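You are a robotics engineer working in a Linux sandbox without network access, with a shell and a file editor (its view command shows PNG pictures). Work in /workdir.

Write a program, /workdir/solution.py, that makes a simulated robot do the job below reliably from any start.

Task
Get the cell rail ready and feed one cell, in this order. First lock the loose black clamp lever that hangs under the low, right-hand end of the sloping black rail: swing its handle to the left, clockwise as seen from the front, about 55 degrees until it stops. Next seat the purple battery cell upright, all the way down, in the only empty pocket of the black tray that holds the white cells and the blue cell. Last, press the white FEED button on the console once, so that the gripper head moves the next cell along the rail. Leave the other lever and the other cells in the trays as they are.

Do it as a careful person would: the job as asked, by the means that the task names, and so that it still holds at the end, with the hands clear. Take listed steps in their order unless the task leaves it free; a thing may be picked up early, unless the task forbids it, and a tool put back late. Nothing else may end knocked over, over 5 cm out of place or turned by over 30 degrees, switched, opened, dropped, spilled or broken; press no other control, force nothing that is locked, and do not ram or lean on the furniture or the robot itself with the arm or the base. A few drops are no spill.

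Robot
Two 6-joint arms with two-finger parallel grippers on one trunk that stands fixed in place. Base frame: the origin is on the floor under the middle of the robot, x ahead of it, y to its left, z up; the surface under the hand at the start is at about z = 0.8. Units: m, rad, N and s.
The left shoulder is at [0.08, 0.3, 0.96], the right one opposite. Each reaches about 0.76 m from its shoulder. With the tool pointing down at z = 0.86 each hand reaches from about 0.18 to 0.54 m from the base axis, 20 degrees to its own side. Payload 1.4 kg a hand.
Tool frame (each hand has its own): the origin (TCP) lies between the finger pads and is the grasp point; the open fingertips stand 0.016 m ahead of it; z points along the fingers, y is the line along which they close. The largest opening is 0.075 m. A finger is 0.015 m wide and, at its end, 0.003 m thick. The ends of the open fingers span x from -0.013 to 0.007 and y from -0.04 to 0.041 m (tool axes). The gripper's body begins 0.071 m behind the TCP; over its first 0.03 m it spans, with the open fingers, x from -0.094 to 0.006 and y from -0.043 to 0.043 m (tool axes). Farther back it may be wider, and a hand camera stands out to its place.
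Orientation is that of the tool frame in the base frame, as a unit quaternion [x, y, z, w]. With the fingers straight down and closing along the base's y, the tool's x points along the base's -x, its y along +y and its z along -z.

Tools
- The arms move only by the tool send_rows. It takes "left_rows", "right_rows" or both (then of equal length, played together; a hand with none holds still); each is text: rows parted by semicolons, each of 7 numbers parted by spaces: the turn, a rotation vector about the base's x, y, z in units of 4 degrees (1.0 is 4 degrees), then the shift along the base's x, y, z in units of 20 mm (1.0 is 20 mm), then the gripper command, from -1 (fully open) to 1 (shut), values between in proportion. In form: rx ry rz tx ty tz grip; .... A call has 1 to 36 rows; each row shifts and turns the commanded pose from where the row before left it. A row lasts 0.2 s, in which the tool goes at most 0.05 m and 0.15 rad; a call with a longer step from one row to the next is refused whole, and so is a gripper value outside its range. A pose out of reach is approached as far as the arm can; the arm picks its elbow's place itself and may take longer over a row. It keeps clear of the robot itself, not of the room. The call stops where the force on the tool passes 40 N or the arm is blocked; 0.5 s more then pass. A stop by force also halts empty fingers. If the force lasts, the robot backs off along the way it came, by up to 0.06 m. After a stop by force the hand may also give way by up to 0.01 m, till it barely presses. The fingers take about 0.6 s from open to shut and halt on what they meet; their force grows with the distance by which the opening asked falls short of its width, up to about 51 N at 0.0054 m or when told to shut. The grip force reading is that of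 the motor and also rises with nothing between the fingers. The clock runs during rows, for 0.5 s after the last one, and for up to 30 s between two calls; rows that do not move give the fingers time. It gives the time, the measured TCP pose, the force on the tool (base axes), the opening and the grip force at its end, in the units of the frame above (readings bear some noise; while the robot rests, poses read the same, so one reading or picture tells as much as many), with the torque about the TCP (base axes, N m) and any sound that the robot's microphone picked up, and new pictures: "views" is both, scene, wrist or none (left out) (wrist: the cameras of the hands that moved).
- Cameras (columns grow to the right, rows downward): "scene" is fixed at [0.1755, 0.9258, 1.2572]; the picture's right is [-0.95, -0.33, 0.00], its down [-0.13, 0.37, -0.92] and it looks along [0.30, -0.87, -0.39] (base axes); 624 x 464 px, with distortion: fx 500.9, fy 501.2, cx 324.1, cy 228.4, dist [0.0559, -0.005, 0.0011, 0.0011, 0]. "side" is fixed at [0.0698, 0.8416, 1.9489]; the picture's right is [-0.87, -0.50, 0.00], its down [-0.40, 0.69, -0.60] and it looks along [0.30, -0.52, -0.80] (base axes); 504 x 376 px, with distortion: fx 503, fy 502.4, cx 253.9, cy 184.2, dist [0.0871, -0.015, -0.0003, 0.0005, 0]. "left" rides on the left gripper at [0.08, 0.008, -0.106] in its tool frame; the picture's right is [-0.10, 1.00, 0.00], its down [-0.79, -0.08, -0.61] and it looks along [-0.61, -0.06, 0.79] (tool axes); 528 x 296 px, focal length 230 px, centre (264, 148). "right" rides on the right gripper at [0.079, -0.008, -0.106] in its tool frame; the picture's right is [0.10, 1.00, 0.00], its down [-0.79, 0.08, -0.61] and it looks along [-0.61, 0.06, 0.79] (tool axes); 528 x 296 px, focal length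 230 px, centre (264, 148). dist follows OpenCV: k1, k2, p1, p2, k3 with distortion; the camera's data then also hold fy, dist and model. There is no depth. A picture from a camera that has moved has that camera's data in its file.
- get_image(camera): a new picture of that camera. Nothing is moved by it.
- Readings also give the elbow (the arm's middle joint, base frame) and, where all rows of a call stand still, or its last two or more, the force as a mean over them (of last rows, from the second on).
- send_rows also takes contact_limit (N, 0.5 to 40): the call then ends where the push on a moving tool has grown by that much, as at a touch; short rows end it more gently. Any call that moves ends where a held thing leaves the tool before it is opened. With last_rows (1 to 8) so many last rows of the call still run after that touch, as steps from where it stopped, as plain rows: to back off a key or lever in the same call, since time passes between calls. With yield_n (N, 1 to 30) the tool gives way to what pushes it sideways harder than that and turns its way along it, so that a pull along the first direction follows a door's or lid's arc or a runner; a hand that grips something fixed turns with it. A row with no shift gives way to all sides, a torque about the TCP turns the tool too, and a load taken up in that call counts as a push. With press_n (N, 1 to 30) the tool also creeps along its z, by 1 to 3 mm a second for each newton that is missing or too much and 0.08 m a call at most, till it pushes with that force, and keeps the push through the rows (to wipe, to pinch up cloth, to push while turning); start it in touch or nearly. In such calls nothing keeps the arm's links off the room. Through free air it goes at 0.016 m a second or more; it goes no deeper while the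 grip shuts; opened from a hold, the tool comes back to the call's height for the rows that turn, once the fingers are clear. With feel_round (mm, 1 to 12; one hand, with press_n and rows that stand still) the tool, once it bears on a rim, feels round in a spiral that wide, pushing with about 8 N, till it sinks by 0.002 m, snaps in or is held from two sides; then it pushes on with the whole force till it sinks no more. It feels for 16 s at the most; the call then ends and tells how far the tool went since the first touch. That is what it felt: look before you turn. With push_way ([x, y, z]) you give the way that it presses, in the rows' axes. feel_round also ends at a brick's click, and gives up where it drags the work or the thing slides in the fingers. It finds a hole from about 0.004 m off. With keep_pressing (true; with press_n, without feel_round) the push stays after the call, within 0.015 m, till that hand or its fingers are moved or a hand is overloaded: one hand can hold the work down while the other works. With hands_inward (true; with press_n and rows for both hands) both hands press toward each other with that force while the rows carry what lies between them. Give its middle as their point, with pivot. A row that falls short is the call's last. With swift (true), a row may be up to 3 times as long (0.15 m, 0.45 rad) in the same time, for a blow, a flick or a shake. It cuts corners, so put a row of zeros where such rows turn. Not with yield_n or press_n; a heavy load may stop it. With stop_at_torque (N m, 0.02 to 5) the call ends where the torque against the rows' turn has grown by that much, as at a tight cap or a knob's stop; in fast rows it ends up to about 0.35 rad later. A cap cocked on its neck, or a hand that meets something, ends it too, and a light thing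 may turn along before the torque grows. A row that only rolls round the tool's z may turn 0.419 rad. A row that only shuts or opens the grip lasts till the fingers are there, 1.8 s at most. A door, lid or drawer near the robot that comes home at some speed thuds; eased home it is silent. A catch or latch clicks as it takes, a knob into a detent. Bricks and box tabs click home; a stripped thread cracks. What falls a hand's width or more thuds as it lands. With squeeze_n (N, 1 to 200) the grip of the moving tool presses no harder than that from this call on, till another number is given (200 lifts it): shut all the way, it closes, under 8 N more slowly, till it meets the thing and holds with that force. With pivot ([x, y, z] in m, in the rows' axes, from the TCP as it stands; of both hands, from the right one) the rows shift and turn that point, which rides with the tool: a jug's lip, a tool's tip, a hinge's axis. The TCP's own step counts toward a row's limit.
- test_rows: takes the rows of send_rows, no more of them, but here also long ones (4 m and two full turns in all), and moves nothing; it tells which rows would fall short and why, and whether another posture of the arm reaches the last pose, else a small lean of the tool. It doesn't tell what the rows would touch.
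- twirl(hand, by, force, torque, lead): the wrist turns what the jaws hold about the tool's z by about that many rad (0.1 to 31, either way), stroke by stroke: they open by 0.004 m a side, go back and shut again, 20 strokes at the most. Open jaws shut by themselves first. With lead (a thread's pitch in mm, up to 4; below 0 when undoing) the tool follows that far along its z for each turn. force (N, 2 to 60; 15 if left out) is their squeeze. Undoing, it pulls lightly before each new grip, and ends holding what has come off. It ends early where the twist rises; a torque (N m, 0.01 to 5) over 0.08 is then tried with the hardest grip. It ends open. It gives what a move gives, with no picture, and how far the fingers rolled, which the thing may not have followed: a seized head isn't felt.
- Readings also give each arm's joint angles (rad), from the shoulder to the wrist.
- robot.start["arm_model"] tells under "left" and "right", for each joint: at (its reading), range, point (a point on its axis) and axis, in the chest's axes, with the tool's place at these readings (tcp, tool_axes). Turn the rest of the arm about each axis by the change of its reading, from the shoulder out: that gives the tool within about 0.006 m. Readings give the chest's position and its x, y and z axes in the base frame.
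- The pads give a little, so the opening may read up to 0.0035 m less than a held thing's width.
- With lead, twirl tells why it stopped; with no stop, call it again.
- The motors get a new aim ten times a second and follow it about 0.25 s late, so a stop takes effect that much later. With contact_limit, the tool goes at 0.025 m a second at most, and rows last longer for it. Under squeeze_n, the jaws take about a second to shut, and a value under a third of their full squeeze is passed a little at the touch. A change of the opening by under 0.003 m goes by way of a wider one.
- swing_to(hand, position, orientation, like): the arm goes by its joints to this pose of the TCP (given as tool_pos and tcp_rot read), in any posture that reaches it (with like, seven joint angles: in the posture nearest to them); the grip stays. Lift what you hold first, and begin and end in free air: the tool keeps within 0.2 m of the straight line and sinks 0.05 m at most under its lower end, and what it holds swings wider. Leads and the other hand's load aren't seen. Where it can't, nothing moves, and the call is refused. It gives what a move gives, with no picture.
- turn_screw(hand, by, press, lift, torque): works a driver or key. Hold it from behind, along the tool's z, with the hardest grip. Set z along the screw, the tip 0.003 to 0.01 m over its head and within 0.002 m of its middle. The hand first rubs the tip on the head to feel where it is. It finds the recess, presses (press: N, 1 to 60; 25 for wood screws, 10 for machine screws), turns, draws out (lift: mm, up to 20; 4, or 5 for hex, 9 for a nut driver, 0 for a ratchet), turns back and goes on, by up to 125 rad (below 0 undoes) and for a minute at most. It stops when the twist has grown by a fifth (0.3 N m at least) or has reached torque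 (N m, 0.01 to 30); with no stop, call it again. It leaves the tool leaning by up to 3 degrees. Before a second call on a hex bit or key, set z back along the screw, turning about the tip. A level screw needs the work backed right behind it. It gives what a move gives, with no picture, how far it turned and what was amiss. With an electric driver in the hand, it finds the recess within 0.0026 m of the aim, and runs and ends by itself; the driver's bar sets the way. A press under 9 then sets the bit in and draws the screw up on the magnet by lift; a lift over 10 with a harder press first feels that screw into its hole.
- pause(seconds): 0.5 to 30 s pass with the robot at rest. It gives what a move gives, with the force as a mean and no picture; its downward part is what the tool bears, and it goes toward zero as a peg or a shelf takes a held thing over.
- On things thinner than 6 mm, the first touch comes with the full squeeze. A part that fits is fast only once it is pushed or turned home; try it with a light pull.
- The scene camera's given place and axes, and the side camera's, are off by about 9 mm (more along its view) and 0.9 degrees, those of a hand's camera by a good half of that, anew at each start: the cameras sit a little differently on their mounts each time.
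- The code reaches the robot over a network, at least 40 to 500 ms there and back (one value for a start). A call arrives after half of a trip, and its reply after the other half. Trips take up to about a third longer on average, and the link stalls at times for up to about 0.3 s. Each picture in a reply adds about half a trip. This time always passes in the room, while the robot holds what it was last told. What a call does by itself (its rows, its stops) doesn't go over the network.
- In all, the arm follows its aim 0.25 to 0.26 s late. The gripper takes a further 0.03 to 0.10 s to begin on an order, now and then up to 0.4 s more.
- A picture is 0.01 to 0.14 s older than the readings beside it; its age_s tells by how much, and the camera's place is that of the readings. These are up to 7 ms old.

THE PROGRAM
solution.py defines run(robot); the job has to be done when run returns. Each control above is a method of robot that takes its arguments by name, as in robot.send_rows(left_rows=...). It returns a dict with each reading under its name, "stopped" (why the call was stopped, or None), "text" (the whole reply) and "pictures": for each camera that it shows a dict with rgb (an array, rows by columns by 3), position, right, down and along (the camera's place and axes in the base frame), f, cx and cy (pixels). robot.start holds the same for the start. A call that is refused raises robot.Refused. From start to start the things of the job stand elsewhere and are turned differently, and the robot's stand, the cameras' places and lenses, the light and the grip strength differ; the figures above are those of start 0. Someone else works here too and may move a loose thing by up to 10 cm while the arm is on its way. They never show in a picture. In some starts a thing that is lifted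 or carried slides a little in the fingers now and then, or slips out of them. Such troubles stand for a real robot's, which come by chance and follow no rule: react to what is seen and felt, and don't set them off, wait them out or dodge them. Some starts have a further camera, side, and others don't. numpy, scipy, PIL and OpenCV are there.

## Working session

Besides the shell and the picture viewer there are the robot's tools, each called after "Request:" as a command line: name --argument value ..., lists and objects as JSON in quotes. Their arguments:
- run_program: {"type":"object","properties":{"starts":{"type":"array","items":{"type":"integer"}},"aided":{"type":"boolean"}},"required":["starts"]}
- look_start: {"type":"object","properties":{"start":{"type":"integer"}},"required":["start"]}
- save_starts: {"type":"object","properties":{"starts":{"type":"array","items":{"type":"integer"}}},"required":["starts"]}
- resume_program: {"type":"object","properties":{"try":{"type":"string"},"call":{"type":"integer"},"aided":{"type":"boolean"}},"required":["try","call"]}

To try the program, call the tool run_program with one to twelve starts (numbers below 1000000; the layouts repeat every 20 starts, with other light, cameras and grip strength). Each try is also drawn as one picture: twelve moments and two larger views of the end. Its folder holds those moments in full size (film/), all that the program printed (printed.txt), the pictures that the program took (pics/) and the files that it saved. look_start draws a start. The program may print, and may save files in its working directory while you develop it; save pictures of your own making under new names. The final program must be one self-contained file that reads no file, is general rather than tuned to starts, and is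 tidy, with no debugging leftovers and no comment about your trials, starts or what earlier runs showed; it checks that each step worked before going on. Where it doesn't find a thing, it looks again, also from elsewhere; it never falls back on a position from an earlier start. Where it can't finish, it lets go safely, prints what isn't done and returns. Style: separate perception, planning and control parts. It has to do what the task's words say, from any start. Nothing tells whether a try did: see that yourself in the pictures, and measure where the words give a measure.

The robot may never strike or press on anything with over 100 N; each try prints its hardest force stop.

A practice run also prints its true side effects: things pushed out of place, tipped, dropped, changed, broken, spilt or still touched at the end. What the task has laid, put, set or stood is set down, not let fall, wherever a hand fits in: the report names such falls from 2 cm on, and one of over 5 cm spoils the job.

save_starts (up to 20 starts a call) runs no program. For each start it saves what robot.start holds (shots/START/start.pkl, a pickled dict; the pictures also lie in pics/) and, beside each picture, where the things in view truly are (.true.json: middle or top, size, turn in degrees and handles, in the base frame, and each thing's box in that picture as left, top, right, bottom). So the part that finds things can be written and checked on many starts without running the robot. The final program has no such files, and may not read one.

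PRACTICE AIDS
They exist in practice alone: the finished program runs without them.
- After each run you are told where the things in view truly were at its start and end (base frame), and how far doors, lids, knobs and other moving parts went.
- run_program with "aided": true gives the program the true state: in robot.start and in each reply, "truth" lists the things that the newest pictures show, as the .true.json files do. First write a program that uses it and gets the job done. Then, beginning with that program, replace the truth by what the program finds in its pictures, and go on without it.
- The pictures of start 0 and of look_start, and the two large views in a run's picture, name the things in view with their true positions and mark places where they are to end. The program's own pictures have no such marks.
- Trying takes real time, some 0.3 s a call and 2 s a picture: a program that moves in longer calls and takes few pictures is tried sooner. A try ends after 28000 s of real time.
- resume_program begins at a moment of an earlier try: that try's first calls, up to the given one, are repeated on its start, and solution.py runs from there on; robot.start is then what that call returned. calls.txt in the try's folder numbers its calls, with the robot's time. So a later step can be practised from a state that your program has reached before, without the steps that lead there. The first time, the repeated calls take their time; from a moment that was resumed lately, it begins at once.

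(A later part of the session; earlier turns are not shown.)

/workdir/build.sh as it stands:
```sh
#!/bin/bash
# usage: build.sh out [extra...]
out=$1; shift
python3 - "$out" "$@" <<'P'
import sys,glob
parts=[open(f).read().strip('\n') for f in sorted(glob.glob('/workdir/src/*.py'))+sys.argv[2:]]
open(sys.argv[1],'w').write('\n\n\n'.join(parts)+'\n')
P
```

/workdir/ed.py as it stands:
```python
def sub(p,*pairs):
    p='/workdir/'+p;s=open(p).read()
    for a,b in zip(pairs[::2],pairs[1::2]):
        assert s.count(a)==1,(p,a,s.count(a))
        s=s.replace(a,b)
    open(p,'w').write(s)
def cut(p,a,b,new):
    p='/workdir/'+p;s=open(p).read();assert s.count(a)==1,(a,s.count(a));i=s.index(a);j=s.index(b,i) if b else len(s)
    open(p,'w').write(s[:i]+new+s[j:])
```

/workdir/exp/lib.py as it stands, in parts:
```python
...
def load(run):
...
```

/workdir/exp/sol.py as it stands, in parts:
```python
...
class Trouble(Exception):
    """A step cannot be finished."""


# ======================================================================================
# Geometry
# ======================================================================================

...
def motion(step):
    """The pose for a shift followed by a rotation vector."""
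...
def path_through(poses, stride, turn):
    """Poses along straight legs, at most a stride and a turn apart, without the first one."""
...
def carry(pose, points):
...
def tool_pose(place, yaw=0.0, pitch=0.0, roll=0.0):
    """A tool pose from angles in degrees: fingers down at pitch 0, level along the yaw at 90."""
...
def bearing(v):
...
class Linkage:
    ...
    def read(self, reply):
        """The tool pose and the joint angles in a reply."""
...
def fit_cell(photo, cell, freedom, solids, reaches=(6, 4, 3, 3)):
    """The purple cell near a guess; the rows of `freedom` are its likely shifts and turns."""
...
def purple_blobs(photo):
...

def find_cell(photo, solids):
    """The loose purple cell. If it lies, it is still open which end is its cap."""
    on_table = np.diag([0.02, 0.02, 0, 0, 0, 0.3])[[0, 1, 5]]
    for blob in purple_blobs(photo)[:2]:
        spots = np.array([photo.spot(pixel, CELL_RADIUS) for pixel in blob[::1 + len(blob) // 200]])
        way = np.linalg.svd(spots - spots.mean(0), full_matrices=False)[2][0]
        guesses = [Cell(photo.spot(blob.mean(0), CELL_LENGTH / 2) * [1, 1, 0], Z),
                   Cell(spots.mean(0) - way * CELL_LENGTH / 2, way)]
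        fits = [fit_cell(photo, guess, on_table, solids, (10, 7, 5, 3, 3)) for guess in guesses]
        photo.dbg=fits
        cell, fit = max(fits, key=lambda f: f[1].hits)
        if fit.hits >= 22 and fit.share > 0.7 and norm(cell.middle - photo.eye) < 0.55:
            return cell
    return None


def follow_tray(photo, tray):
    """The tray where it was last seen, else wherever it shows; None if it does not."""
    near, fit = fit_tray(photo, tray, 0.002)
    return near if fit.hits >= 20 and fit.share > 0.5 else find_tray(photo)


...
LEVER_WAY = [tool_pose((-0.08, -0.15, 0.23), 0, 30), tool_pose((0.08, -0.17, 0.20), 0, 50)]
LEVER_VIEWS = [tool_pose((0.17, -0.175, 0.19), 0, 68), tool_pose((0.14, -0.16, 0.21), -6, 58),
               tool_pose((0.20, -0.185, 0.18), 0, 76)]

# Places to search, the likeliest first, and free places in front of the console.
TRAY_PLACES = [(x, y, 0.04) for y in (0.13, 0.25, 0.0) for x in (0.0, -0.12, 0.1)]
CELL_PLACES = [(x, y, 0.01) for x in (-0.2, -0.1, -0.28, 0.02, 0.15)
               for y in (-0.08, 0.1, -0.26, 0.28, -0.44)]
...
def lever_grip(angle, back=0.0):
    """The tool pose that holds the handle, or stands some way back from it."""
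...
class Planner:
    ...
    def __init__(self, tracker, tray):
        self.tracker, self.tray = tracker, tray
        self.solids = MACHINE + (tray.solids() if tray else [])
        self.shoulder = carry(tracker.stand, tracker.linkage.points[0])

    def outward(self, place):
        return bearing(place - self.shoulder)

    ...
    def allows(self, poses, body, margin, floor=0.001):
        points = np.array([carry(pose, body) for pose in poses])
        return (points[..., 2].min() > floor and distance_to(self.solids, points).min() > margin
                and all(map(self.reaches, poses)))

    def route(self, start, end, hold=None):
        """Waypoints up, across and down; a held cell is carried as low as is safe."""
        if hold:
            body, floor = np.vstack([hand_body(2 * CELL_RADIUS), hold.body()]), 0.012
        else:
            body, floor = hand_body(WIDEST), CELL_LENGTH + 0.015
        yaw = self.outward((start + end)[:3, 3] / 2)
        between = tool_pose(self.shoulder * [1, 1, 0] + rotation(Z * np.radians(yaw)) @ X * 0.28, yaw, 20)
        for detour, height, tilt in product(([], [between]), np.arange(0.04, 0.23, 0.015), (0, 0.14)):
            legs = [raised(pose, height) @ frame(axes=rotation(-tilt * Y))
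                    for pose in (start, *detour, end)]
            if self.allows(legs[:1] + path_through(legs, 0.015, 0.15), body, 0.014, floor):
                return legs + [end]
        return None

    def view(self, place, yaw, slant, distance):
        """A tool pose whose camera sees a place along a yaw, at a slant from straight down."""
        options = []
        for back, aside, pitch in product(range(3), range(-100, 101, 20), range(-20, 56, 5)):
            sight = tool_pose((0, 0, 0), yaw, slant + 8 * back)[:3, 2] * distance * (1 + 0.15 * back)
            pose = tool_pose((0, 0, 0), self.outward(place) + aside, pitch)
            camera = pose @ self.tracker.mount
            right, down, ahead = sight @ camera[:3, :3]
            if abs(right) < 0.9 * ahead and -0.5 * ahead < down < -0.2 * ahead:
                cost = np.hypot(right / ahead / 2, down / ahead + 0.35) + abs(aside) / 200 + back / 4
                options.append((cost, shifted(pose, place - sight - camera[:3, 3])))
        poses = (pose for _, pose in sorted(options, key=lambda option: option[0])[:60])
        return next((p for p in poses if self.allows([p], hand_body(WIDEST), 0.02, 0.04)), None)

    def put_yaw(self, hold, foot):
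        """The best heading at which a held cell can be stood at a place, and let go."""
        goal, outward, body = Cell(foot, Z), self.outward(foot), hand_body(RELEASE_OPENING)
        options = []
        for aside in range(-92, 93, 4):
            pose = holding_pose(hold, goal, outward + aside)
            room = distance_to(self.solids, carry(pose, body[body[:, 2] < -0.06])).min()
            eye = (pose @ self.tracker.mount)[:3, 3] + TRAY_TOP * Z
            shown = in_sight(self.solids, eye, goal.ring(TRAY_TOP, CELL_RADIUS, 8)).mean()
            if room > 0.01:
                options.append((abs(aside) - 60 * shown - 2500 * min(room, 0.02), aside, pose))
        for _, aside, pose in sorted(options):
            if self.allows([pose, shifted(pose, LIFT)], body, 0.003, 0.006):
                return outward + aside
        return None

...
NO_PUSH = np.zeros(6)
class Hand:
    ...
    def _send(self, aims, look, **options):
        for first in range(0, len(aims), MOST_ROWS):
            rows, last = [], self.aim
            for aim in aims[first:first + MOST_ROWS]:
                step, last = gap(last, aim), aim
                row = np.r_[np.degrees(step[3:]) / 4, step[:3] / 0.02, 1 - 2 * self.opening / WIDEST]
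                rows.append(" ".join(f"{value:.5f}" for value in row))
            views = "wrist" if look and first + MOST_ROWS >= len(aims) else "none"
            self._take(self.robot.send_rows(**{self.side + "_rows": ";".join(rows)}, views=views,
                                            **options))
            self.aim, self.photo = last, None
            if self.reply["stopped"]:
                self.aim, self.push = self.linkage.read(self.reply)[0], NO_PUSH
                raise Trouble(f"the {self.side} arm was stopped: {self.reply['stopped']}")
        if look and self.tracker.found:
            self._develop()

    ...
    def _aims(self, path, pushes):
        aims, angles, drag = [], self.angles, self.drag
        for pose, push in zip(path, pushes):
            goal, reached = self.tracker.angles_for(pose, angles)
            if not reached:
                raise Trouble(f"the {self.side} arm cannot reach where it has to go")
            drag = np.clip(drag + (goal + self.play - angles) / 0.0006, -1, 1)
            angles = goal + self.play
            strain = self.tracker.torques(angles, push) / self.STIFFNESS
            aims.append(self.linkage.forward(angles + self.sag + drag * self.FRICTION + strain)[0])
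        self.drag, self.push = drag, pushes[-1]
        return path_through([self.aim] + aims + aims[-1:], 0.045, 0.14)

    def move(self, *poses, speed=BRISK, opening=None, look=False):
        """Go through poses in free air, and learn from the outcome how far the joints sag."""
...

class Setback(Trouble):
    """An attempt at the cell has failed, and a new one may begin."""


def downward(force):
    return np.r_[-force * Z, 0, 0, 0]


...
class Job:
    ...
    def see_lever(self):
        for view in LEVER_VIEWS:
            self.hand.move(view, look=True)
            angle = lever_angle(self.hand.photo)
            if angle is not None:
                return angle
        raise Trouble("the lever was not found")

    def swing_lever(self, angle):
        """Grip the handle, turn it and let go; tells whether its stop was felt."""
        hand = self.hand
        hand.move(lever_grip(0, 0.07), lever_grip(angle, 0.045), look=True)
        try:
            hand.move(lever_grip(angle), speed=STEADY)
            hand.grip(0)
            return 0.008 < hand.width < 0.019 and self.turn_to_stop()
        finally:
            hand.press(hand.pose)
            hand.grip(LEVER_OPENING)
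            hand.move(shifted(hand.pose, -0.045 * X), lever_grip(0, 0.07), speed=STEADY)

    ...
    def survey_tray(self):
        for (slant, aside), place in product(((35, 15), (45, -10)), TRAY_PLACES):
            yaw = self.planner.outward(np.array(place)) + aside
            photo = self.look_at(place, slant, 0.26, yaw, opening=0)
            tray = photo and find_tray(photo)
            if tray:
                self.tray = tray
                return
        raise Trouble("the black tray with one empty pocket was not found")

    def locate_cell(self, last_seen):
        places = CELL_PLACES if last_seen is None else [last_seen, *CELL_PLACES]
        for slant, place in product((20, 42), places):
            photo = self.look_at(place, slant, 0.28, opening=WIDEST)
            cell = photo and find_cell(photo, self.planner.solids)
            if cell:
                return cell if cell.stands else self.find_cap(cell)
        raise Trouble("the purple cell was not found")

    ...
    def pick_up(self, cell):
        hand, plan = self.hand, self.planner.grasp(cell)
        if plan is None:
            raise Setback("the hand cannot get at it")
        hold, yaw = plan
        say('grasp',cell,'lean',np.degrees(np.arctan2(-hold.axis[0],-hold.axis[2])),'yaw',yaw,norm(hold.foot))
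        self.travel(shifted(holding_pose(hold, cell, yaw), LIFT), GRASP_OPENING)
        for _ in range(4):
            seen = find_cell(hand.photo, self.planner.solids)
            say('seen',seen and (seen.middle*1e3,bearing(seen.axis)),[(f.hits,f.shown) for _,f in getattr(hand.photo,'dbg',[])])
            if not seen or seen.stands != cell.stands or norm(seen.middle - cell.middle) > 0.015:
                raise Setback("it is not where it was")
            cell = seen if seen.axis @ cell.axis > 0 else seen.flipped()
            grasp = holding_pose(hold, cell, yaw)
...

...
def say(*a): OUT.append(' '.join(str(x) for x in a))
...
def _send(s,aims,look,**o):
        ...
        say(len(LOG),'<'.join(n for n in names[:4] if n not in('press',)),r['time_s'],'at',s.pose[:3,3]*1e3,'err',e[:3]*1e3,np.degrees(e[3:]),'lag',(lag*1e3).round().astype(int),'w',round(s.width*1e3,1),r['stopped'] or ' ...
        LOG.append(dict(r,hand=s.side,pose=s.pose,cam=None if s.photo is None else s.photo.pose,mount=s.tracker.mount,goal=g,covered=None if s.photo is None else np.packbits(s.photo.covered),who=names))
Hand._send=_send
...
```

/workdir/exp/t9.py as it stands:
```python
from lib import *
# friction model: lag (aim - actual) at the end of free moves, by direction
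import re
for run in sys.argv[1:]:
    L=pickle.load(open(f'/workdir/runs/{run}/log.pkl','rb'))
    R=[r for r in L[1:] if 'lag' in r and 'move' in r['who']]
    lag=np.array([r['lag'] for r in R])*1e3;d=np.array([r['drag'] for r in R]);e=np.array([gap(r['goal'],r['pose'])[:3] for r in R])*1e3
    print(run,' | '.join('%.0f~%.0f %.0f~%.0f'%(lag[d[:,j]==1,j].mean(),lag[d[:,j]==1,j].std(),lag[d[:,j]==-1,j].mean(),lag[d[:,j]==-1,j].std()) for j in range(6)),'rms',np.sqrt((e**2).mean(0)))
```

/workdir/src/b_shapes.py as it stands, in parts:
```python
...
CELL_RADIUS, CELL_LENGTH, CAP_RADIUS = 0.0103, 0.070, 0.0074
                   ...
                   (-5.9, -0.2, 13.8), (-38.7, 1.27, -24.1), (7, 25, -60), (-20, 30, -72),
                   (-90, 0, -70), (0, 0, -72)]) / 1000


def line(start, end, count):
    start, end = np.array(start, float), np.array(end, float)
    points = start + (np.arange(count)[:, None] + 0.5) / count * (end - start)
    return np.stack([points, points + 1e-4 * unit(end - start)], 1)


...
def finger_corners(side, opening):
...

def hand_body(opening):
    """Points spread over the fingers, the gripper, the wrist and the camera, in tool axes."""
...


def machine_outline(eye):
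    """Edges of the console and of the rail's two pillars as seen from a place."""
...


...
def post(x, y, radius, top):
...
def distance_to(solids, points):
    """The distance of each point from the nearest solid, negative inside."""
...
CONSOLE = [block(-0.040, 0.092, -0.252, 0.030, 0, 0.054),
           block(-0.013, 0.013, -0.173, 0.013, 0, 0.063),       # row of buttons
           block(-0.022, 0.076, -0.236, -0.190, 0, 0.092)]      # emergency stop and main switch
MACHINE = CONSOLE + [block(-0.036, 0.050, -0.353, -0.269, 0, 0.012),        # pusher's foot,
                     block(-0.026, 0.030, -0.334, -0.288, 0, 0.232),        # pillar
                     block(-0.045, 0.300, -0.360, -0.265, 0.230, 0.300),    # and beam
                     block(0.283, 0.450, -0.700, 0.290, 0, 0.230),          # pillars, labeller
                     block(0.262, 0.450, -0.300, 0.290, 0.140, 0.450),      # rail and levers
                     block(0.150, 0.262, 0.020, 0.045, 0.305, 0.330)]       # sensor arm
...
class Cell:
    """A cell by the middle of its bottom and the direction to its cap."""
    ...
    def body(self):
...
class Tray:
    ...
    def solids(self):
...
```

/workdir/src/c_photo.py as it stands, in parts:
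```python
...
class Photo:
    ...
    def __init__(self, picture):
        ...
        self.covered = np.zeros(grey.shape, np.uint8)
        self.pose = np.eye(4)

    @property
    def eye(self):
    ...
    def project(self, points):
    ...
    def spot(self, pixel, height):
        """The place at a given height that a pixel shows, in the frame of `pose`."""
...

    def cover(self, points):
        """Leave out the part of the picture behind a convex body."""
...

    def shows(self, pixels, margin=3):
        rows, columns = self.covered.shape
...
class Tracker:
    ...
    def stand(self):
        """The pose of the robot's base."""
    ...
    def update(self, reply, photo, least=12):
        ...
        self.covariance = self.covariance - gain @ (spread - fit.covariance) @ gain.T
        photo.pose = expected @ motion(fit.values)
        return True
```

```bash
cd /workdir && python3 - <<'P'
from ed import *
cut('src/b_shapes.py','def hand_body(opening):','def machine_outline','''def finger_body(opening):
    """Points spread over the fingers, in tool axes."""
    return np.vstack([np.linspace(*finger_corners(side, opening)[edge], 7)
                      for side in (-1, 1) for edge in ([1, 2], [2, 3], [4, 5], [0, 9])])


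''')
sub('src/b_shapes.py','''(0, 0, -72)]) / 1000
''','''(0, 0, -72)]) / 1000

# Points spread over the gripper's body, the wrist and the camera, in tool axes.
HAND_BULK = np.array([*product((-94, -60, -27, 6), (-46, 0, 46), (-71, -110)),
                      *product((-135, -70, -5), (-40, 40), (-160, -230)),
                      *((x, y, z) for x, z in ((70, -113), (90, -98), (105, -118), (85, -133))
                        for y in (-23, 0, 23))]) / 1000
''')
sub('src/e_planning.py','''        self.solids = MACHINE + (tray.solids() if tray else [])
        self.shoulder = carry(tracker.stand, tracker.linkage.points[0])
''','''        self.shoulder = carry(tracker.stand, tracker.linkage.points[0])
        robot = [post(*self.shoulder[:2], 0.066, 0.195), post(*tracker.stand[:2, 3], 0.11, 0.8)]
        self.solids = MACHINE + robot + (tray.solids() if tray else [])
''','''        points = np.array([carry(pose, body) for pose in poses])
        return (points[..., 2].min() > floor and distance_to(self.solids, points).min() > margin
                and all(map(self.reaches, poses)))
''','''        """Whether poses are in reach, with room round the hand and a margin round `body`."""
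        points = np.array([carry(pose, np.vstack([body, HAND_BULK])) for pose in poses])
        if points[..., 2].min() < floor:
            return False
        room = distance_to(self.solids, points)
        return room.min() > margin and room[:, len(body):].min() > 0.013 and all(map(self.reaches, poses))
''','body, 0.014, floor','body, 0.013, floor','carry(pose, body[body[:, 2] < -0.06])','carry(pose, HAND_BULK)',
'''            if room > 0.01:
                options.append''','''            options.append''',
'for x in (0.0, -0.12, 0.1)]','for x in (-0.05, 0.08, -0.15)]','(-0.2, -0.1, -0.28, 0.02, 0.15)','(-0.21, -0.1, -0.29, 0.02, 0.15)',
'''               tool_pose((0.20, -0.185, 0.18), 0, 76)]
''','''               tool_pose((0.20, -0.185, 0.19), 0, 74)]
LEVER_GATE = tool_pose((0.243, -0.195, 0.175), 0, 68)   # the camera is past the console here
''')
s=open('src/e_planning.py').read().replace('hand_body','finger_body');open('src/e_planning.py','w').write(s)
sub('src/c_photo.py','''        self.pose = np.eye(4)
''','''        self.pose, self.anchored = np.eye(4), False
''','''        photo.pose = expected @ motion(fit.values)
''','''        photo.pose, photo.anchored = expected @ motion(fit.values), True
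''')
sub('src/f_control.py','''            if self.reply["stopped"]:
                self.aim, self.push = self.linkage.read(self.reply)[0], NO_PUSH
                raise Trouble(f"the {self.side} arm was stopped: {self.reply['stopped']}")
''','''            stop = self.reply["stopped"] or next((k for k in self.reply if "out of reach" in k), None)
            if stop:
                self.aim, self.push = self.linkage.read(self.reply)[0], NO_PUSH
                raise Setback(f"a move ended early: {stop}")
''','raise Trouble(f"the {self.side} arm cannot','raise Setback(f"the {self.side} arm cannot')
sub('src/a_geometry.py','''finished."""
''','''finished."""


class Setback(Trouble):
    """An attempt has failed, but a new one may begin."""
''')
cut('src/g_job.py','class Setback','def downward','')
sub('src/g_job.py','hand.move(lever_grip(0, 0.07), lever_grip(angle, 0.045), look=True)','hand.move(LEVER_GATE, lever_grip(angle, 0.035), look=True)',
'-0.045 * X), lever_grip(0, 0.07)','-0.035 * X), LEVER_GATE','if angle is not None:','if self.hand.photo.anchored and angle is not None:',
'slant, 0.26, yaw','slant, 0.3, yaw','slant, 0.28, opening','slant, 0.32, opening',
"say('grasp',cell,","say('grasp',cell.middle*1e3,","say('seen',seen and (seen.middle*1e3,bearing(seen.axis)),[(f.hits,f.shown) for _,f in getattr(hand.photo,'dbg',[])])","say('seen',seen and seen.middle*1e3,getattr(hand.photo,'dbg',[]))")
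cut('src/d_things.py','def find_cell(','def follow_tray','''def overlap(photo, cell, blob):
    """The share that a cell's silhouette and a patch of the photo have in common."""
    outline = photo.project(carry(inv(photo.pose), cell.outline(photo.eye)[:, 0]))
    first, second = (photo.hull(pixels) & (photo.covered == 0) for pixels in (outline, blob))
    return (first & second).sum() / max((first | second).sum(), 1)


def find_cell(photo, solids):
    """The loose purple cell. If it lies, it is still open which end is its cap."""
    on_table = np.diag([0.02, 0.02, 0, 0, 0, 0.3])[[0, 1, 5]]
    for blob in purple_blobs(photo)[:2]:
        spots = np.array([photo.spot(pixel, CELL_RADIUS) for pixel in blob[::1 + len(blob) // 200]])
        way = np.linalg.svd(spots - spots.mean(0), full_matrices=False)[2][0]
        guesses = [Cell(photo.spot(blob.mean(0), CELL_LENGTH / 2) * [1, 1, 0], Z),
                   Cell(spots.mean(0) - way * CELL_LENGTH / 2, way)]
        fits = [fit_cell(photo, guess, on_table, solids, (14, 10, 7, 5, 3, 3)) for guess in guesses]
        photo.dbg=[(int(f.hits),int(f.shown),round(float(overlap(photo,c,blob)),2)) for c,f in fits]
        cell, fit = max(fits, key=lambda f: overlap(photo, f[0], blob))
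        if (overlap(photo, cell, blob) > 0.72 and fit.hits >= 22 and fit.share > 0.55
                and norm(cell.middle - photo.eye) < 0.55):
            return cell
    return None


''')
cut('src/c_photo.py','    def cover(self','    def shows','''    def hull(self, pixels, border=0):
        """A mask of the convex hull of pixels."""
        corners = cv2.convexHull(np.clip(pixels, -3000, 3000).round().astype(np.int32))
        mask = cv2.fillConvexPoly(np.zeros_like(self.covered), corners, 1)
        return cv2.polylines(mask, [corners], True, 1, max(2 * border, 1))

    def cover(self, points):
        """Leave out the part of the picture behind a convex body."""
        self.covered = self.covered | self.hull(self.project(points), 3)

''')
sub('exp/log.py',"who=names))","who=names,lag=lag+s.drag*s.FRICTION+s.sag,drag=s.drag,q=s.angles))")
P
./build.sh solution.py exp/log.py && ./build.sh exp/sol.py exp/log.py && cd exp && python3 t6.py | cut -c1-70 | sed -n '1p;5p;13,14p;16p;18p'; python3 - <<'P'
from lib import *
S=MACHINE[:6];body=np.vstack([HAND_BULK,finger_body(.036)])
for a in(-38,-10,17):
  for V in LEVER_VIEWS:
    W=[*LEVER_WAY,V,LEVER_GATE,lever_grip(a,.035),lever_grip(a)]
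    print(a,[round(min(distance_to(S,carry(p,body)).min() for p in path_through([u,v],.004,.03))*1e3) for u,v in zip(W,W[1:])])
for run,n in(('009_start4',20),('009_start12',48)):
    P=load(run)
    for i,p in P.items():
        if 15<i<n: p.dbg=None;c=find_cell(p,CONSOLE);print(i,p.dbg,c is not None,end='; ')
P
```

```text
0 lean 20 depth 17 yaw 4 put 33 out 29 route [20, 48, 48] 111111111 11
4 lean 20 depth 17 yaw 49 put 36 out 36 route [93, 93, 48] 111101111 1
12 lean 55 depth 14 yaw 25 put 70 out 30 route None 111111111 11111111
13 lean 48 depth 12 yaw 33 put 4 out 28 route [89, 89, 48] 111101111 1
15 lean 40 depth 17 yaw -0 put 11 out 19 route [94, 94, 48] 111111111 
17 lean 20 depth 17 yaw 59 put 37 out 37 route [93, 93, 48] 111101111 
-38 [49, 44, 24, 23, 32]
-38 [49, 50, 24, 23, 32]
-38 [49, 30, 24, 23, 32]
-10 [49, 44, 24, 23, 25]
-10 [49, 50, 24, 23, 25]
-10 [49, 30, 24, 23, 25]
17 [49, 44, 24, 4, 4]
17 [49, 50, 24, 4, 4]
17 [49, 30, 24, 4, 4]
16 [(39, 48, 0.88), (25, 48, 0.77)] True; 17 [(45, 48, 0.93), (27, 48, 0.72)] True; 18 [(48, 48, 0.88), (24, 48, 0.62)] True; 19 [(44, 48, 0.82), (18, 48, 0.44)] True; 16 None False; 17 None False; 18 [(17, 48, 0.46), (26, 35, 0.94)] True; 19 [(15, 48, 0.69), (36, 48, 0.87)] True; 20 [(35, 48, 0.28), (36, 48, 0.93)] True; 21 [(36, 48, 0.3), (34, 48, 0.94)] True; 22 [(36, 48, 0.29), (26, 48, 0.95)] False; 23 [(26, 48, 0.27), (33, 48, 0.9)] True; 24 [(19, 48, 0.47), (21, 48, 0.89)] False; 25 [(22, 48, 0.72), (36, 48, 0.89)] True; 26 [(31, 48, 0.32), (35, 48, 0.95)] True; 27 [(39, 48, 0.3), (33, 48, 0.94)] True; 28 [(31, 48, 0.33), (32, 48, 0.96)] True; 29 [(34, 48, 0.28), (27, 48, 0.94)] True; 30 [(18, 48, 0.3), (28, 48, 0.94)] True; 31 [(7, 24, 0.33), (21, 30, 0.93)] False; 32 [(2, 8, 0.27), (25, 41, 0.74)] True; 33 [(8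, 48, 0.0), (23, 48, 0.0)] False; 35 [(23, 32, 0.73), (23, 37, 0.39)] True; 39 [(40, 48, 0.8), (9, 35, 0.4)] True; 40 [(37, 48, 0.85), (22, 48, 0.59)] True; 41 [(47, 48, 0.9), (23, 48, 0.77)] True; 42 [(47, 48, 0.9), (26, 48, 0.65)] True; 43 [(30, 48, 0.79), (19, 48, 0.54)] True; 44 [(46, 48, 0.9), (25, 48, 0.77)] True; 45 [(47, 48, 0.9), (23, 48, 0.65)] True; 46 [(46, 48, 0.9), (26, 48, 0.67)] True; 47 [(47, 48, 0.91), (25, 48, 0.64)] True; 
```

```bash
cd /workdir && python3 - <<'P'
from ed import *
sub('src/d_things.py','np.diag([0.02, 0.02, 0, 0, 0, 0.3])[[0, 1, 5]]','np.diag([0.02, 0.02, 0.001, 0, 0, 0.3])[[0, 1, 2, 5]]',
'''        if (overlap(photo, cell, blob) > 0.72 and fit.hits >= 22 and fit.share > 0.55
                and norm(cell.middle - photo.eye) < 0.55):''','''        if (overlap(photo, cell, blob) > 0.72 and fit.hits >= 18 and abs(fit.values[2]) < 7
                and norm(cell.middle - photo.eye) < 0.55):''')
P
./build.sh solution.py exp/log.py && ./build.sh exp/sol.py exp/log.py
```

```text
(no output)
```

Request:
run_program --starts '[4,12,33]' --aided true

```text
start 4: the program ran to its end; ended at 97 s after 37 calls; force stops 0; side effects: none; picture: runs/011_start4/film.png
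truly, at the start (base frame, m): right black clamp lever middle [0.801, -0.283, 0.982], turned to 55.0 degrees (shut 0.0, open 55.0); purple returned cell middle [0.27, -0.057, 0.835], turned 29.0 degrees; black infeed tray pocket eight top [0.484, 0.003, 0.803], turned -90.0 degrees; white feed button middle [0.517, -0.079, 0.857], slid to -0.0 (shut 0.0, open 0.003); red emergency stop middle [0.517, -0.292, 0.877], slid to 0.0 (shut 0.0, open 0.006); red tester probe middle [0.522, 0.33, 0.856], slid to 0.0 (shut 0.0, open 0.013); black reset button middle [0.517, -0.239, 0.857], slid to -0.0 (shut 0.0, open 0.003); green finished tray middle [0.482, 0.21, 0.813], turned -90.0 degrees; labelled cell middle [0.501, 0.191, 0.838], turned -161.0 degrees; green cycle button middle [0.517, -0.199, 0.857], slid to -0.0 (shut 0.0, open 0.003); labelled cell middle [0.539, 0.229, 0.838], turned -27.0 degrees; red main switch middle [0.571, -0.292, 0.862], turned to 90.0 degrees (shut 0.0, open 90.0); labelled cell middle [0.539, 0.191, 0.838], turned -136.0 degrees; yellow label button middle [0.517, -0.159, 0.857], slid to -0.0 (shut 0.0, open 0.003); new cell middle [0.446, 0.117, 0.838], turned -110.0 degrees; new cell middle [0.484, 0.117, 0.838], turned 129.0 degrees
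truly, at the end (base frame, m): right black clamp lever middle [0.801, -0.266, 0.979], turned to -0.0 degrees (shut 0.0, open 55.0); purple returned cell middle [0.484, 0.002, 0.838], turned 15.0 degrees; black infeed tray pocket eight top [0.484, 0.003, 0.803], turned -90.0 degrees; white feed button middle [0.517, -0.079, 0.857], slid to -0.0 (shut 0.0, open 0.003); red tester probe middle [0.522, 0.33, 0.856], slid to 0.0 (shut 0.0, open 0.013); green finished tray middle [0.482, 0.21, 0.813], turned -90.0 degrees; labelled cell middle [0.501, 0.191, 0.838], turned -161.0 degrees; labelled cell middle [0.539, 0.229, 0.838], turned -27.0 degrees; labelled cell middle [0.539, 0.191, 0.838], turned -136.0 degrees; new cell middle [0.446, 0.117, 0.838], turned -110.0 degrees; new cell middle [0.484, 0.117, 0.838], turned 129.0 degrees; green test button middle [0.603, 0.322, 0.845], slid to -0.0 (shut 0.0, open 0.003); red emergency stop middle [0.517, -0.292, 0.877], slid to 0.0 (shut 0.0, open 0.006); black reset button middle [0.517, -0.239, 0.857], slid to -0.0 (shut 0.0, open 0.003); new cell middle [0.446, 0.079, 0.838], turned 94.0 degrees; new cell middle [0.484, 0.079, 0.838], turned 46.0 degrees
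truly, parts that move: right black clamp lever turns from 0 (shut) to 55 (open) degrees: 55 at the start, -0 to 55 on the way, -0 at the end; white feed button slides from 0 (shut) to 3 (open) mm: -0 at the start, -0 to 3 on the way, -0 at the end; red emergency stop slides from 0 (shut) to 6 (open) mm: 0 at the start, 0 to 0 on the way, 0 at the end; red tester probe slides from 0 (shut) to 13 (open) mm: 0 at the start, 0 to 0 on the way, 0 at the end; black reset button slides from 0 (shut) to 3 (open) mm: -0 at the start, -0 to -0 on the way, -0 at the end; green cycle button slides from 0 (shut) to 3 (open) mm: -0 at the start, -0 to -0 on the way, -0 at the end; red main switch turns from 0 (shut) to 90 (open) degrees: 90 at the start, 90 to 90 on the way, 90 at the end; yellow label button slides from 0 (shut) to 3 (open) mm: -0 at the start, -0 to -0 on the way, -0 at the end
Done: lock the clamp lever.
Done: seat the purple cell.
Done: press FEED.

start 12: the program ran to its end; ended at 74 s after 28 calls; force stops 0; side effects: none; picture: runs/011_start12/film.png
truly, at the start (base frame, m): right black clamp lever middle [0.801, -0.383, 0.982], turned to 55.0 degrees (shut 0.0, open 55.0); purple returned cell middle [0.275, -0.277, 0.811], turned -65.0 degrees; black infeed tray pocket eight top [0.411, -0.097, 0.803], turned -90.0 degrees; white feed button middle [0.517, -0.179, 0.857], slid to -0.0 (shut 0.0, open 0.003); green cycle button middle [0.517, -0.299, 0.857], slid to -0.0 (shut 0.0, open 0.003); yellow label button middle [0.517, -0.259, 0.857], slid to -0.0 (shut 0.0, open 0.003); black reset button middle [0.517, -0.339, 0.857], slid to -0.0 (shut 0.0, open 0.003); tester contact pin middle [0.522, 0.338, 0.854], slid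 to -0.0 (shut 0.0, open 0.004); blue push button middle [0.517, -0.219, 0.857], slid to -0.0 (shut 0.0, open 0.003); red tester probe middle [0.522, 0.23, 0.856], slid to 0.0 (shut 0.0, open 0.013); red emergency stop middle [0.517, -0.392, 0.877], slid to 0.0 (shut 0.0, open 0.006); labelled cell middle [0.466, 0.129, 0.838], turned -27.0 degrees; red main switch middle [0.571, -0.392, 0.862], turned to 90.0 degrees (shut 0.0, open 90.0); orange charge button middle [0.52, 0.452, 0.845], slid to -0.0 (shut 0.0, open 0.003); green finished tray middle [0.409, 0.11, 0.813], turned -90.0 degrees; new cell middle [0.373, -0.097, 0.838], turned -61.0 degrees
truly, at the end (base frame, m): right black clamp lever middle [0.801, -0.366, 0.979], turned to -0.0 degrees (shut 0.0, open 55.0); purple returned cell middle [0.275, -0.277, 0.811], turned -65.0 degrees; black infeed tray pocket eight top [0.411, -0.097, 0.803], turned -90.0 degrees; white feed button middle [0.517, -0.179, 0.857], slid to -0.0 (shut 0.0, open 0.003); tester contact pin middle [0.522, 0.338, 0.854], slid to -0.0 (shut 0.0, open 0.004); red tester probe middle [0.522, 0.23, 0.856], slid to 0.0 (shut 0.0, open 0.013); labelled cell middle [0.466, 0.129, 0.838], turned -27.0 degrees; orange charge button middle [0.52, 0.452, 0.845], slid to -0.0 (shut 0.0, open 0.003); green finished tray middle [0.409, 0.11, 0.813], turned -90.0 degrees; labelled cell middle [0.428, 0.091, 0.838], turned -161.0 degrees; green cycle button middle [0.517, -0.299, 0.857], slid to -0.0 (shut 0.0, open 0.003); yellow label button middle [0.517, -0.259, 0.857], slid to -0.0 (shut 0.0, open 0.003); black reset button middle [0.517, -0.339, 0.857], slid to -0.0 (shut 0.0, open 0.003); green test button middle [0.603, 0.222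, 0.845], slid to -0.0 (shut 0.0, open 0.003); labelled cell middle [0.466, 0.091, 0.838], turned -136.0 degrees; red emergency stop middle [0.517, -0.392, 0.877], slid to 0.0 (shut 0.0, open 0.006)
truly, parts that move: right black clamp lever turns from 0 (shut) to 55 (open) degrees: 55 at the start, 0 to 55 on the way, -0 at the end; white feed button slides from 0 (shut) to 3 (open) mm: -0 at the start, -0 to -0 on the way, -0 at the end; green cycle button slides from 0 (shut) to 3 (open) mm: -0 at the start, -0 to -0 on the way, -0 at the end; yellow label button slides from 0 (shut) to 3 (open) mm: -0 at the start, -0 to -0 on the way, -0 at the end; black reset button slides from 0 (shut) to 3 (open) mm: -0 at the start, -0 to -0 on the way, -0 at the end; tester contact pin slides from 0 (shut) to 4 (open) mm: -0 at the start, -0 to -0 on the way, -0 at the end; blue push button slides from 0 (shut) to 3 (open) mm: -0 at the start, -0 to -0 on the way, -0 at the end; red tester probe slides from 0 (shut) to 13 (open) mm: 0 at the start, 0 to 0 on the way, 0 at the end
Done: lock the clamp lever.
Starting again with the cell: the hand cannot get at it.
Starting again with the cell: the hand cannot get at it.
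Starting again with the cell: the hand cannot get at it.
Starting again with the cell: the hand cannot get at it.
Starting again with the cell: the hand cannot get at it.
Starting again with the cell: the hand cannot get at it.
Starting again with the cell: the hand cannot get at it.
Starting again with the cell: the hand cannot get at it.
Starting again with the cell: the hand cannot get at it.
Starting again with the cell: the hand cannot get at it.
Not done: seat the purple cell, press FEED (the purple cell could not be seated).

start 33: the program ran to its end; ended at 160 s after 65 calls; force stops 0; side effects: none; picture: runs/011_start33/film.png
truly, at the start (base frame, m): right black clamp lever middle [0.801, -0.283, 0.982], turned to 55.0 degrees (shut 0.0, open 55.0); purple returned cell middle [0.417, -0.066, 0.835], turned -25.0 degrees; white feed button middle [0.517, -0.079, 0.857], slid to -0.0 (shut 0.0, open 0.003); red emergency stop middle [0.517, -0.292, 0.877], slid to 0.0 (shut 0.0, open 0.006); red tester probe middle [0.522, 0.33, 0.856], slid to 0.0 (shut 0.0, open 0.013); black reset button middle [0.517, -0.239, 0.857], slid to -0.0 (shut 0.0, open 0.003); green cycle button middle [0.517, -0.199, 0.857], slid to -0.0 (shut 0.0, open 0.003); red main switch middle [0.571, -0.292, 0.862], turned to 90.0 degrees (shut 0.0, open 90.0); yellow label button middle [0.517, -0.159, 0.857], slid to -0.0 (shut 0.0, open 0.003); green test button middle [0.603, 0.322, 0.845], slid to -0.0 (shut 0.0, open 0.003); blue push button middle [0.517, -0.119, 0.857], slid to -0.0 (shut 0.0, open 0.003); green finished tray middle [0.627, 0.21, 0.813], turned -90.0 degrees; cleaning brush middle [0.52, -0.52, 0.817], turned -96.0 degrees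; new cell middle [0.591, 0.117, 0.838], turned -110.0 degrees; labelled cell middle [0.646, 0.191, 0.838], turned -161.0 degrees; orange charge button middle [0.52, 0.552, 0.845], slid to -0.0 (shut 0.0, open 0.003)
truly, at the end (base frame, m): right black clamp lever middle [0.801, -0.266, 0.979], turned to -0.0 degrees (shut 0.0, open 55.0); purple returned cell middle [0.63, 0.004, 0.838], turned -55.0 degrees; black infeed tray pocket eight top [0.629, 0.003, 0.803], turned -90.0 degrees; white feed button middle [0.517, -0.079, 0.857], slid to -0.0 (shut 0.0, open 0.003); red tester probe middle [0.522, 0.33, 0.856], slid to 0.0 (shut 0.0, open 0.013); green test button middle [0.603, 0.322, 0.845], slid to -0.0 (shut 0.0, open 0.003); red emergency stop middle [0.517, -0.292, 0.877], slid to 0.0 (shut 0.0, open 0.006); black reset button middle [0.517, -0.239, 0.857], slid to -0.0 (shut 0.0, open 0.003); green finished tray middle [0.627, 0.21, 0.813], turned -90.0 degrees; green cycle button middle [0.517, -0.199, 0.857], slid to -0.0 (shut 0.0, open 0.003); new cell middle [0.591, 0.117, 0.838], turned -111.0 degrees; labelled cell middle [0.646, 0.191, 0.838], turned -161.0 degrees; yellow label button middle [0.517, -0.159, 0.857], slid to -0.0 (shut 0.0, open 0.003); red main switch middle [0.571, -0.292, 0.862], turned to 90.0 degrees (shut 0.0, open 90.0); orange charge button middle [0.52, 0.552, 0.845], slid to -0.0 (shut 0.0, open 0.003); new cell middle [0.591, 0.079, 0.838], turned 94.0 degrees
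truly, parts that move: right black clamp lever turns from 0 (shut) to 55 (open) degrees: 55 at the start, -0 to 55 on the way, -0 at the end; white feed button slides from 0 (shut) to 3 (open) mm: -0 at the start, -0 to 2.8 on the way, -0 at the end; red emergency stop slides from 0 (shut) to 6 (open) mm: 0 at the start, 0 to 0 on the way, 0 at the end; red tester probe slides from 0 (shut) to 13 (open) mm: 0 at the start, 0 to 0 on the way, 0 at the end; black reset button slides from 0 (shut) to 3 (open) mm: -0 at the start, -0 to -0 on the way, -0 at the end; green cycle button slides from 0 (shut) to 3 (open) mm: -0 at the start, -0 to -0 on the way, -0 at the end; red main switch turns from 0 (shut) to 90 (open) degrees: 90 at the start, 90 to 90 on the way, 90 at the end; yellow label button slides from 0 (shut) to 3 (open) mm: -0 at the start, -0 to -0 on the way, -0 at the end
Done: lock the clamp lever.
Starting again with the cell: the hand cannot get at it.
Starting again with the cell: the tray is not where it was.
Done: seat the purple cell.
Done: press FEED.
```

```bash
cd /workdir && tail -n +16 runs/011_start4/out.txt | cut -c1-150 | sed 's/<[a-z_<]*//;s/  */ /g'; echo; tail -n +16 runs/011_start33/out.txt | grep -v '^[0-9]' | cut -c1-170| sed 's/  */ /g'; grep -v '^[0-9]' runs/011_start12/out.txt | head -2; cd exp; python3 t9.py 011_start4 011_start12 011_start33
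```

```text
16 move 42.0 at [-96.3 97. 208.8] err [-2.8 1.3 -0.5] [ 0.2 -0. 0.2] lag [ -5 21 -44 28 2 -1] w 0.0 
17 move 46.2 at [-16.8 -18.1 227.9] err [-2.9 0.8 -3.2] [-0.4 0.6 0.9] lag [ 0 3 -14 2 3 8] w 0.0 
18 move 50.8 at [-233.7 -86.8 200.1] err [-1. -1.2 2.5] [ 0.4 -0.3 -0.1] lag [ 2 9 0 -6 4 5] w 74.7 
grasp [-247.7 24. 34. ] lean 19.999999999999996 yaw 50.96517776548169 0.05234970610820044
19 move 54.0 at [-249.5 20.8 89.9] err [-0.6 -1.7 -1.5] [-0.6 0.2 0.2] lag [ 0 -3 3 -7 -1 2] w 59.6 
seen [-246.3 23.7 34.6] [(46, 48, 0.93), (29, 48, 0.7)]
20 move 56.3 at [-248.7 22.7 51.7] err [-1.3 0.4 -0.2] [0.2 0.2 0.3] lag [ 0 1 -3 1 4 -1] w 59.6 
seen [-245.8 23.6 35.2] [(44, 48, 0.88), (18, 48, 0.53)]
21 move 58.3 at [-247.7 22. 51.8] err [-0.8 -0.2 -0.7] [-0.1 0.2 -0. ] lag [ 0 -3 2 -4 1 -1] w 59.6 
seen [-245.9 23.1 35.3] [(47, 48, 0.9), (20, 48, 0.44)]
22 grip 60.3 at [-247.5 22. 51.8] err [-0.6 -0.2 -0.7] [-0.1 0.2 -0.1] lag [ 0 -1 1 -2 0 -3] w 20.4 
hold [15.4 0.1 49.2] 19.7 [(27, 27, 0.5), (27, 27, 0.5), (29, 31, 1.6)] foot [-246.3 23.8 0.3] true-err [1.7 0.7 0.3] tilt 0 vs 0.1
23 move 62.3 at [-247.1 22.3 71.3] err [ 0.4 0.3 -0.5] [-0.1 0.1 -0.2] lag [ 1 -3 3 -1 -2 -1] w 20.4 
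hold [15.3 0.1 49.3] 19.6 [(27, 27, 0.4), (25, 27, 0.4), (28, 31, 1.8)] foot [-245.9 24.1 19.7] true-err [ 1.1 2.1 -0.3] tilt 1 vs 0.1
24 move 66.7 at [-37.5 82.1 90.7] err [-2.5 0.6 -3.9] [-0.3 0.3 0.2] lag [-2 -2 -9 2 1 2] w 20.4 
hold [16. 0.1 49. ] 19.9 [(24, 27, 1.3), (24, 27, 1.4), (25, 31, 2.3)] foot [-36.8 82.9 39.2] true-err [ 0.5 1.2 -0.8] tilt 1 vs 0.7
tray [-33.1 82.5 3. ] miss [ 3.7 -0.4 -7.2]
25 move 68.9 at [-36.7 81.3 82.4] err [-2.4 -0. -1.1] [-0.1 0.3 0.2] lag [-2 3 -8 -1 2 -1] w 20.4 
hold [16.2 0.1 48.7] 20.0 [(23, 27, 0.7), (23, 27, 0.6), (22, 31, 2.5)] foot [-36.1 82.2 31.1] true-err [ 0.1 0.3 -0.9] tilt 0 vs 0.5
tray [-33.4 82.4 3. ] miss [2.7 0.3 0.9]
26 move 70.9 at [-33.5 81.9 84.5] err [0.9 0.6 1.2] [ 0.1 -0.2 0. ] lag [-1 -1 6 -2 -4 0] w 20.4 
hold [16.4 0.2 48.5] 20.1 [(26, 27, 0.6), (26, 27, 0.6), (23, 31, 2.2)] foot [-32.6 83. 33.3] true-err [ 0.3 1. -0.7] tilt 0 vs 0.2
tray [-33. 82.4 3. ] miss [-0.4 -0.6 -1.3]
27 enter_pocket 73.2 at [-33.4 80.6 65.2] err [ 0.1 -1.3 -1. ] [-0.1 0. -0. ] lag [ 2 0 -6 2 2 2] w 20.4 
hold [16.4 0.2 48.5] 20.1 [(14, 15, 0.3), (16, 19, 1.0), (13, 19, 1.2)] foot [-32.6 81.6 14. ] true-err [ 0.4 0.7 -1. ] tilt 0 vs 0.2
28 lower_and_release 75.4 at [-33.7 80.5 53.2] err [-0.3 -0.1 -1. ] [0. 0. 0.] lag [-1 13 1 14 1 1] w 20.4 
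hold [16.4 0.2 48.5] 20.1 [(8, 9, 0.2), (10, 13, 1.0), (8, 13, 1.1)] foot [-32.9 81.5 2. ] true-err [ 1. 0.5 -1. ] tilt 0 vs 0.1
29 lower_and_release 77.2 at [-33.5 80.4 53.7] err [ 0.2 -0.1 0.5] [ 0.1 -0.2 -0.2] lag [ 0 4 -7 7 -2 -3] w 20.4 
30 grip 78.7 at [-34.1 79.6 51.3] err [-0.4 -0.9 -1.9] [ 0.1 -0.1 -0.1] lag [ 1 5 -17 14 -1 -1] w 30.3 
31 move 80.9 at [-31.6 80.1 93.5] err [2.5 0.5 2.2] [ 0.3 -0.4 -0.1] lag [ 2 -1 10 0 0 0] w 30.3 
32 move 83.5 at [-44.7 55.9 131.4] err [-1.6 0.7 -1.5] [ 0. 0.2 -0.1] lag [-1 2 -5 6 3 -3] w 0.0 
seated (array([-33.1, 81.9, 1. ]), array([-0.4, 0.1, 57. ])) (np.int64(27), np.int64(30))
33 move 86.4 at [ -0.9 2. 119.3] err [0.2 2.6 1.9] [ 0.5 -0.3 0.4] lag [-2 2 0 5 3 0] w 0.0 
34 move 88.5 at [-1.7 0.5 88. ] err [-0.6 1. 1.7] [ 0.4 -0.3 -0. ] lag [ 0 12 -15 12 6 -2] w 0.0 
35 press_feed 90.6 at [-3.1 -2.4 75.1] err [-2. -1.9 -0.2] [-0.2 0.5 -0.1] lag [ 0 18 10 12 -3 -2] w 0.0 
feed True True
36 move 92.9 at [ -1.7 -1. 115.2] err [-0.6 -0.4 -2.1] [-0.3 0.1 -0. ] lag [-1 -1 -6 4 -4 0] w 0.0 
37 move 97.1 at [-179.4 -222.2 189.2] err [-0.3 -1.1 2. ] [ 0.1 -0.1 -0.1] lag [ 5 1 10 -7 3 4] w 0.0 

marks [15. -2.1]
grasp [-99.8 13.6 34.4] lean 48.00000000000001 yaw 33.15146971878263 0.056529553337075336
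seen [-99.4 13.2 35.8] [(33, 39, 0.95), (18, 48, 0.34)]
seen [-100. 13.2 36.3] [(40, 48, 0.97), (0, 48, 0.0)]
seen [-100.3 13.8 35.9] [(42, 48, 0.97), (2, 48, 0.0)]
seen [-100.1 13.6 36.4] [(39, 48, 0.97), (0, 48, 0.0)]
hold [41.2 0.2 38.8] 48.1 [(30, 31, 0.7), (31, 31, 0.3), (31, 31, 0.4)] foot [-99.6 12.8 1.1] true-err [ 0.4 -0.2 1.1] tilt 0 vs 0.0
hold [41.2 0.2 38.9] 48.1 [(30, 31, 0.3), (30, 31, 0.3), (31, 32, 0.2)] foot [-102. 10.8 17.9] true-err [ 0.2 -0. 0.9] tilt 1 vs 0.6
hold [41.2 0.2 38.9] 48.1 [(10, 14, 0.4), (12, 14, 0.4), (12, 16, 0.7)] foot [110.2 84.1 42.1] true-err [1.2 0.1 1.1] tilt 0 vs 0.1
hold [41.1 0.1 39.1] 48.0 [(28, 32, 0.5), (27, 31, 0.4), (26, 31, 0.2)] foot [-107.4 -51. 25.7] true-err [0.8 0.1 0.7] tilt 1 vs 0.4
hold [41.2 0.3 39.1] 48.0 [(30, 31, 0.3), (29, 31, 0.3), (30, 31, 0.4)] foot [-112.9 -52.1 0.3] true-err [0.4 1. 0.3] tilt 1 vs 0.5
grasp [-112. -52.7 34. ] lean 48.00000000000001 yaw 26.157325802395984 0.056529553337075336
seen [-110.5 -52.5 35.7] [(35, 37, 0.96), (15, 28, 0.44)]
seen [-110.3 -52.9 35. ] [(47, 48, 0.96), (0, 48, 0.0)]
hold [39.6 0.1 38.7] 48.2 [(26, 31, 0.7), (31, 32, 0.6), (29, 32, 0.2)] foot [-110.7 -53. 0.5] true-err [ 2.4 -0.1 0.5] tilt 0 vs 0.3
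hold [39.6 0.1 38.6] 48.2 [(31, 32, 0.3), (32, 32, 0.3), (30, 32, 0.5)] foot [-112.6 -53.7 20.5] true-err [ 1.9 -0.7 1.5] tilt 1 vs 0.7
hold [39.6 0.1 38.6] 48.2 [(30, 32, 0.2), (31, 32, 0.2), (27, 32, 0.4)] foot [-110.6 -50.9 24.6] true-err [1.7 1. 1.6] tilt 0 vs 0.4
hold [39.7 0.2 38.7] 48.2 [(31, 32, 0.2), (30, 32, 0.1), (31, 31, 0.3)] foot [-114. -52.6 0.1] true-err [ 1.2 -0.5 0.1] tilt 1 vs 0.2
grasp [-113.9 -52. 34.3] lean 48.00000000000001 yaw 26.40646263356303 0.056529553337075336
seen [-112.1 -52. 36.1] [(35, 38, 0.97), (15, 29, 0.46)]
seen [-111.8 -52. 35. ] [(44, 48, 0.96), (7, 48, 0.0)]
hold [40.5 0.6 39. ] 48.0 [(31, 31, 1.4), (30, 31, 1.3), (31, 31, 0.6)] foot [-112.2 -52.3 0.5] true-err [2. 0.5 0.5] tilt 0 vs 0.4
hold [40.5 0.5 38.7] 48.1 [(29, 31, 0.7), (30, 31, 0.6), (29, 31, 0.5)] foot [-115. -54.3 19.5] true-err [ 2.5 -0.3 1.5] tilt 1 vs 1.0
hold [40.5 0.5 38.7] 48.1 [(15, 19, 1.1), (17, 19, 0.7), (18, 20, 0.7)] foot [110.1 82.3 41.5] true-err [ 1.9 0.5 -0.5] tilt 0 vs 0.4
tray [111.9 82.1 3. ] miss [ 1.9 -0.2 -9.5]
hold [40.5 0.5 38.7] 48.1 [(15, 16, 0.6), (17, 17, 0.7), (17, 18, 0.8)] foot [110.3 81.1 26.8] true-err [ 1.6 0.2 -0.2] tilt 1 vs 0.6
tray [111.4 81.6 3. ] miss [1.1 0.5 5.2]
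hold [40.5 0.5 38.7] 48.1 [(15, 16, 0.6), (15, 15, 0.5), (15, 15, 0.4)] foot [110. 81.1 25.8] true-err [ 1.2 0.1 -0.2] tilt 1 vs 0.4
tray [111.6 81.7 3. ] miss [1.6 0.5 6.2]
hold [40.5 0.5 38.7] 48.1 [(17, 17, 0.5), (16, 16, 0.5), (15, 16, 0.4)] foot [110.7 81. 30.9] true-err [ 2. 0.2 -0.1] tilt 1 vs 0.5
tray [111.6 81.6 3. ] miss [0.9 0.6 1.1]
hold [40.5 0.5 38.7] 48.1 [(17, 17, 0.7), (17, 17, 0.6), (16, 17, 0.6)] foot [112.6 81.9 32.5] true-err [ 1.6 -0.1 -0.5] tilt 0 vs 0.0
tray [111.7 81.8 3. ] miss [-0.9 -0.1 -0.5]
hold [40.5 0.5 38.7] 48.1 [(10, 11, 0.7), (11, 11, 0.7), (11, 11, 0.6)] foot [112. 81.3 12.2] true-err [ 1.1 -0.7 0.2] tilt 0 vs 0.1
hold [40.5 0.5 38.7] 48.1 [(4, 4, 0.8), (4, 4, 0.9), (4, 4, 0.6)] foot [112.9 82.8 2. ] true-err [ 0.7 0.6 -1. ] tilt 0 vs 0.5
seated (array([112.4, 81.4, 2.4]), array([-0.5, 0.1, 57. ])) (np.int64(27), np.int64(30))
feed True True
marks [15. 15.]
marks [15. 15.]
011_start4 2~3 -4~2 | 12~4 -15~6 | 5~6 -9~7 | 5~4 -8~4 | 0~3 -4~0 | 1~2 -7~2 rms [1.6 2.4 2.3]
011_start12 2~1 -3~1 | 9~2 -14~5 | 8~5 -6~4 | 6~3 -7~4 | 0~1 -3~1 | 2~2 -6~0 rms [1.1 1.2 2. ]
011_start33 2~1 -2~1 | 11~4 -12~3 | 4~8 -10~8 | 0~8 -11~8 | 5~2 -3~3 | 5~2 -4~3 rms [1.6 1.3 2.7]
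```

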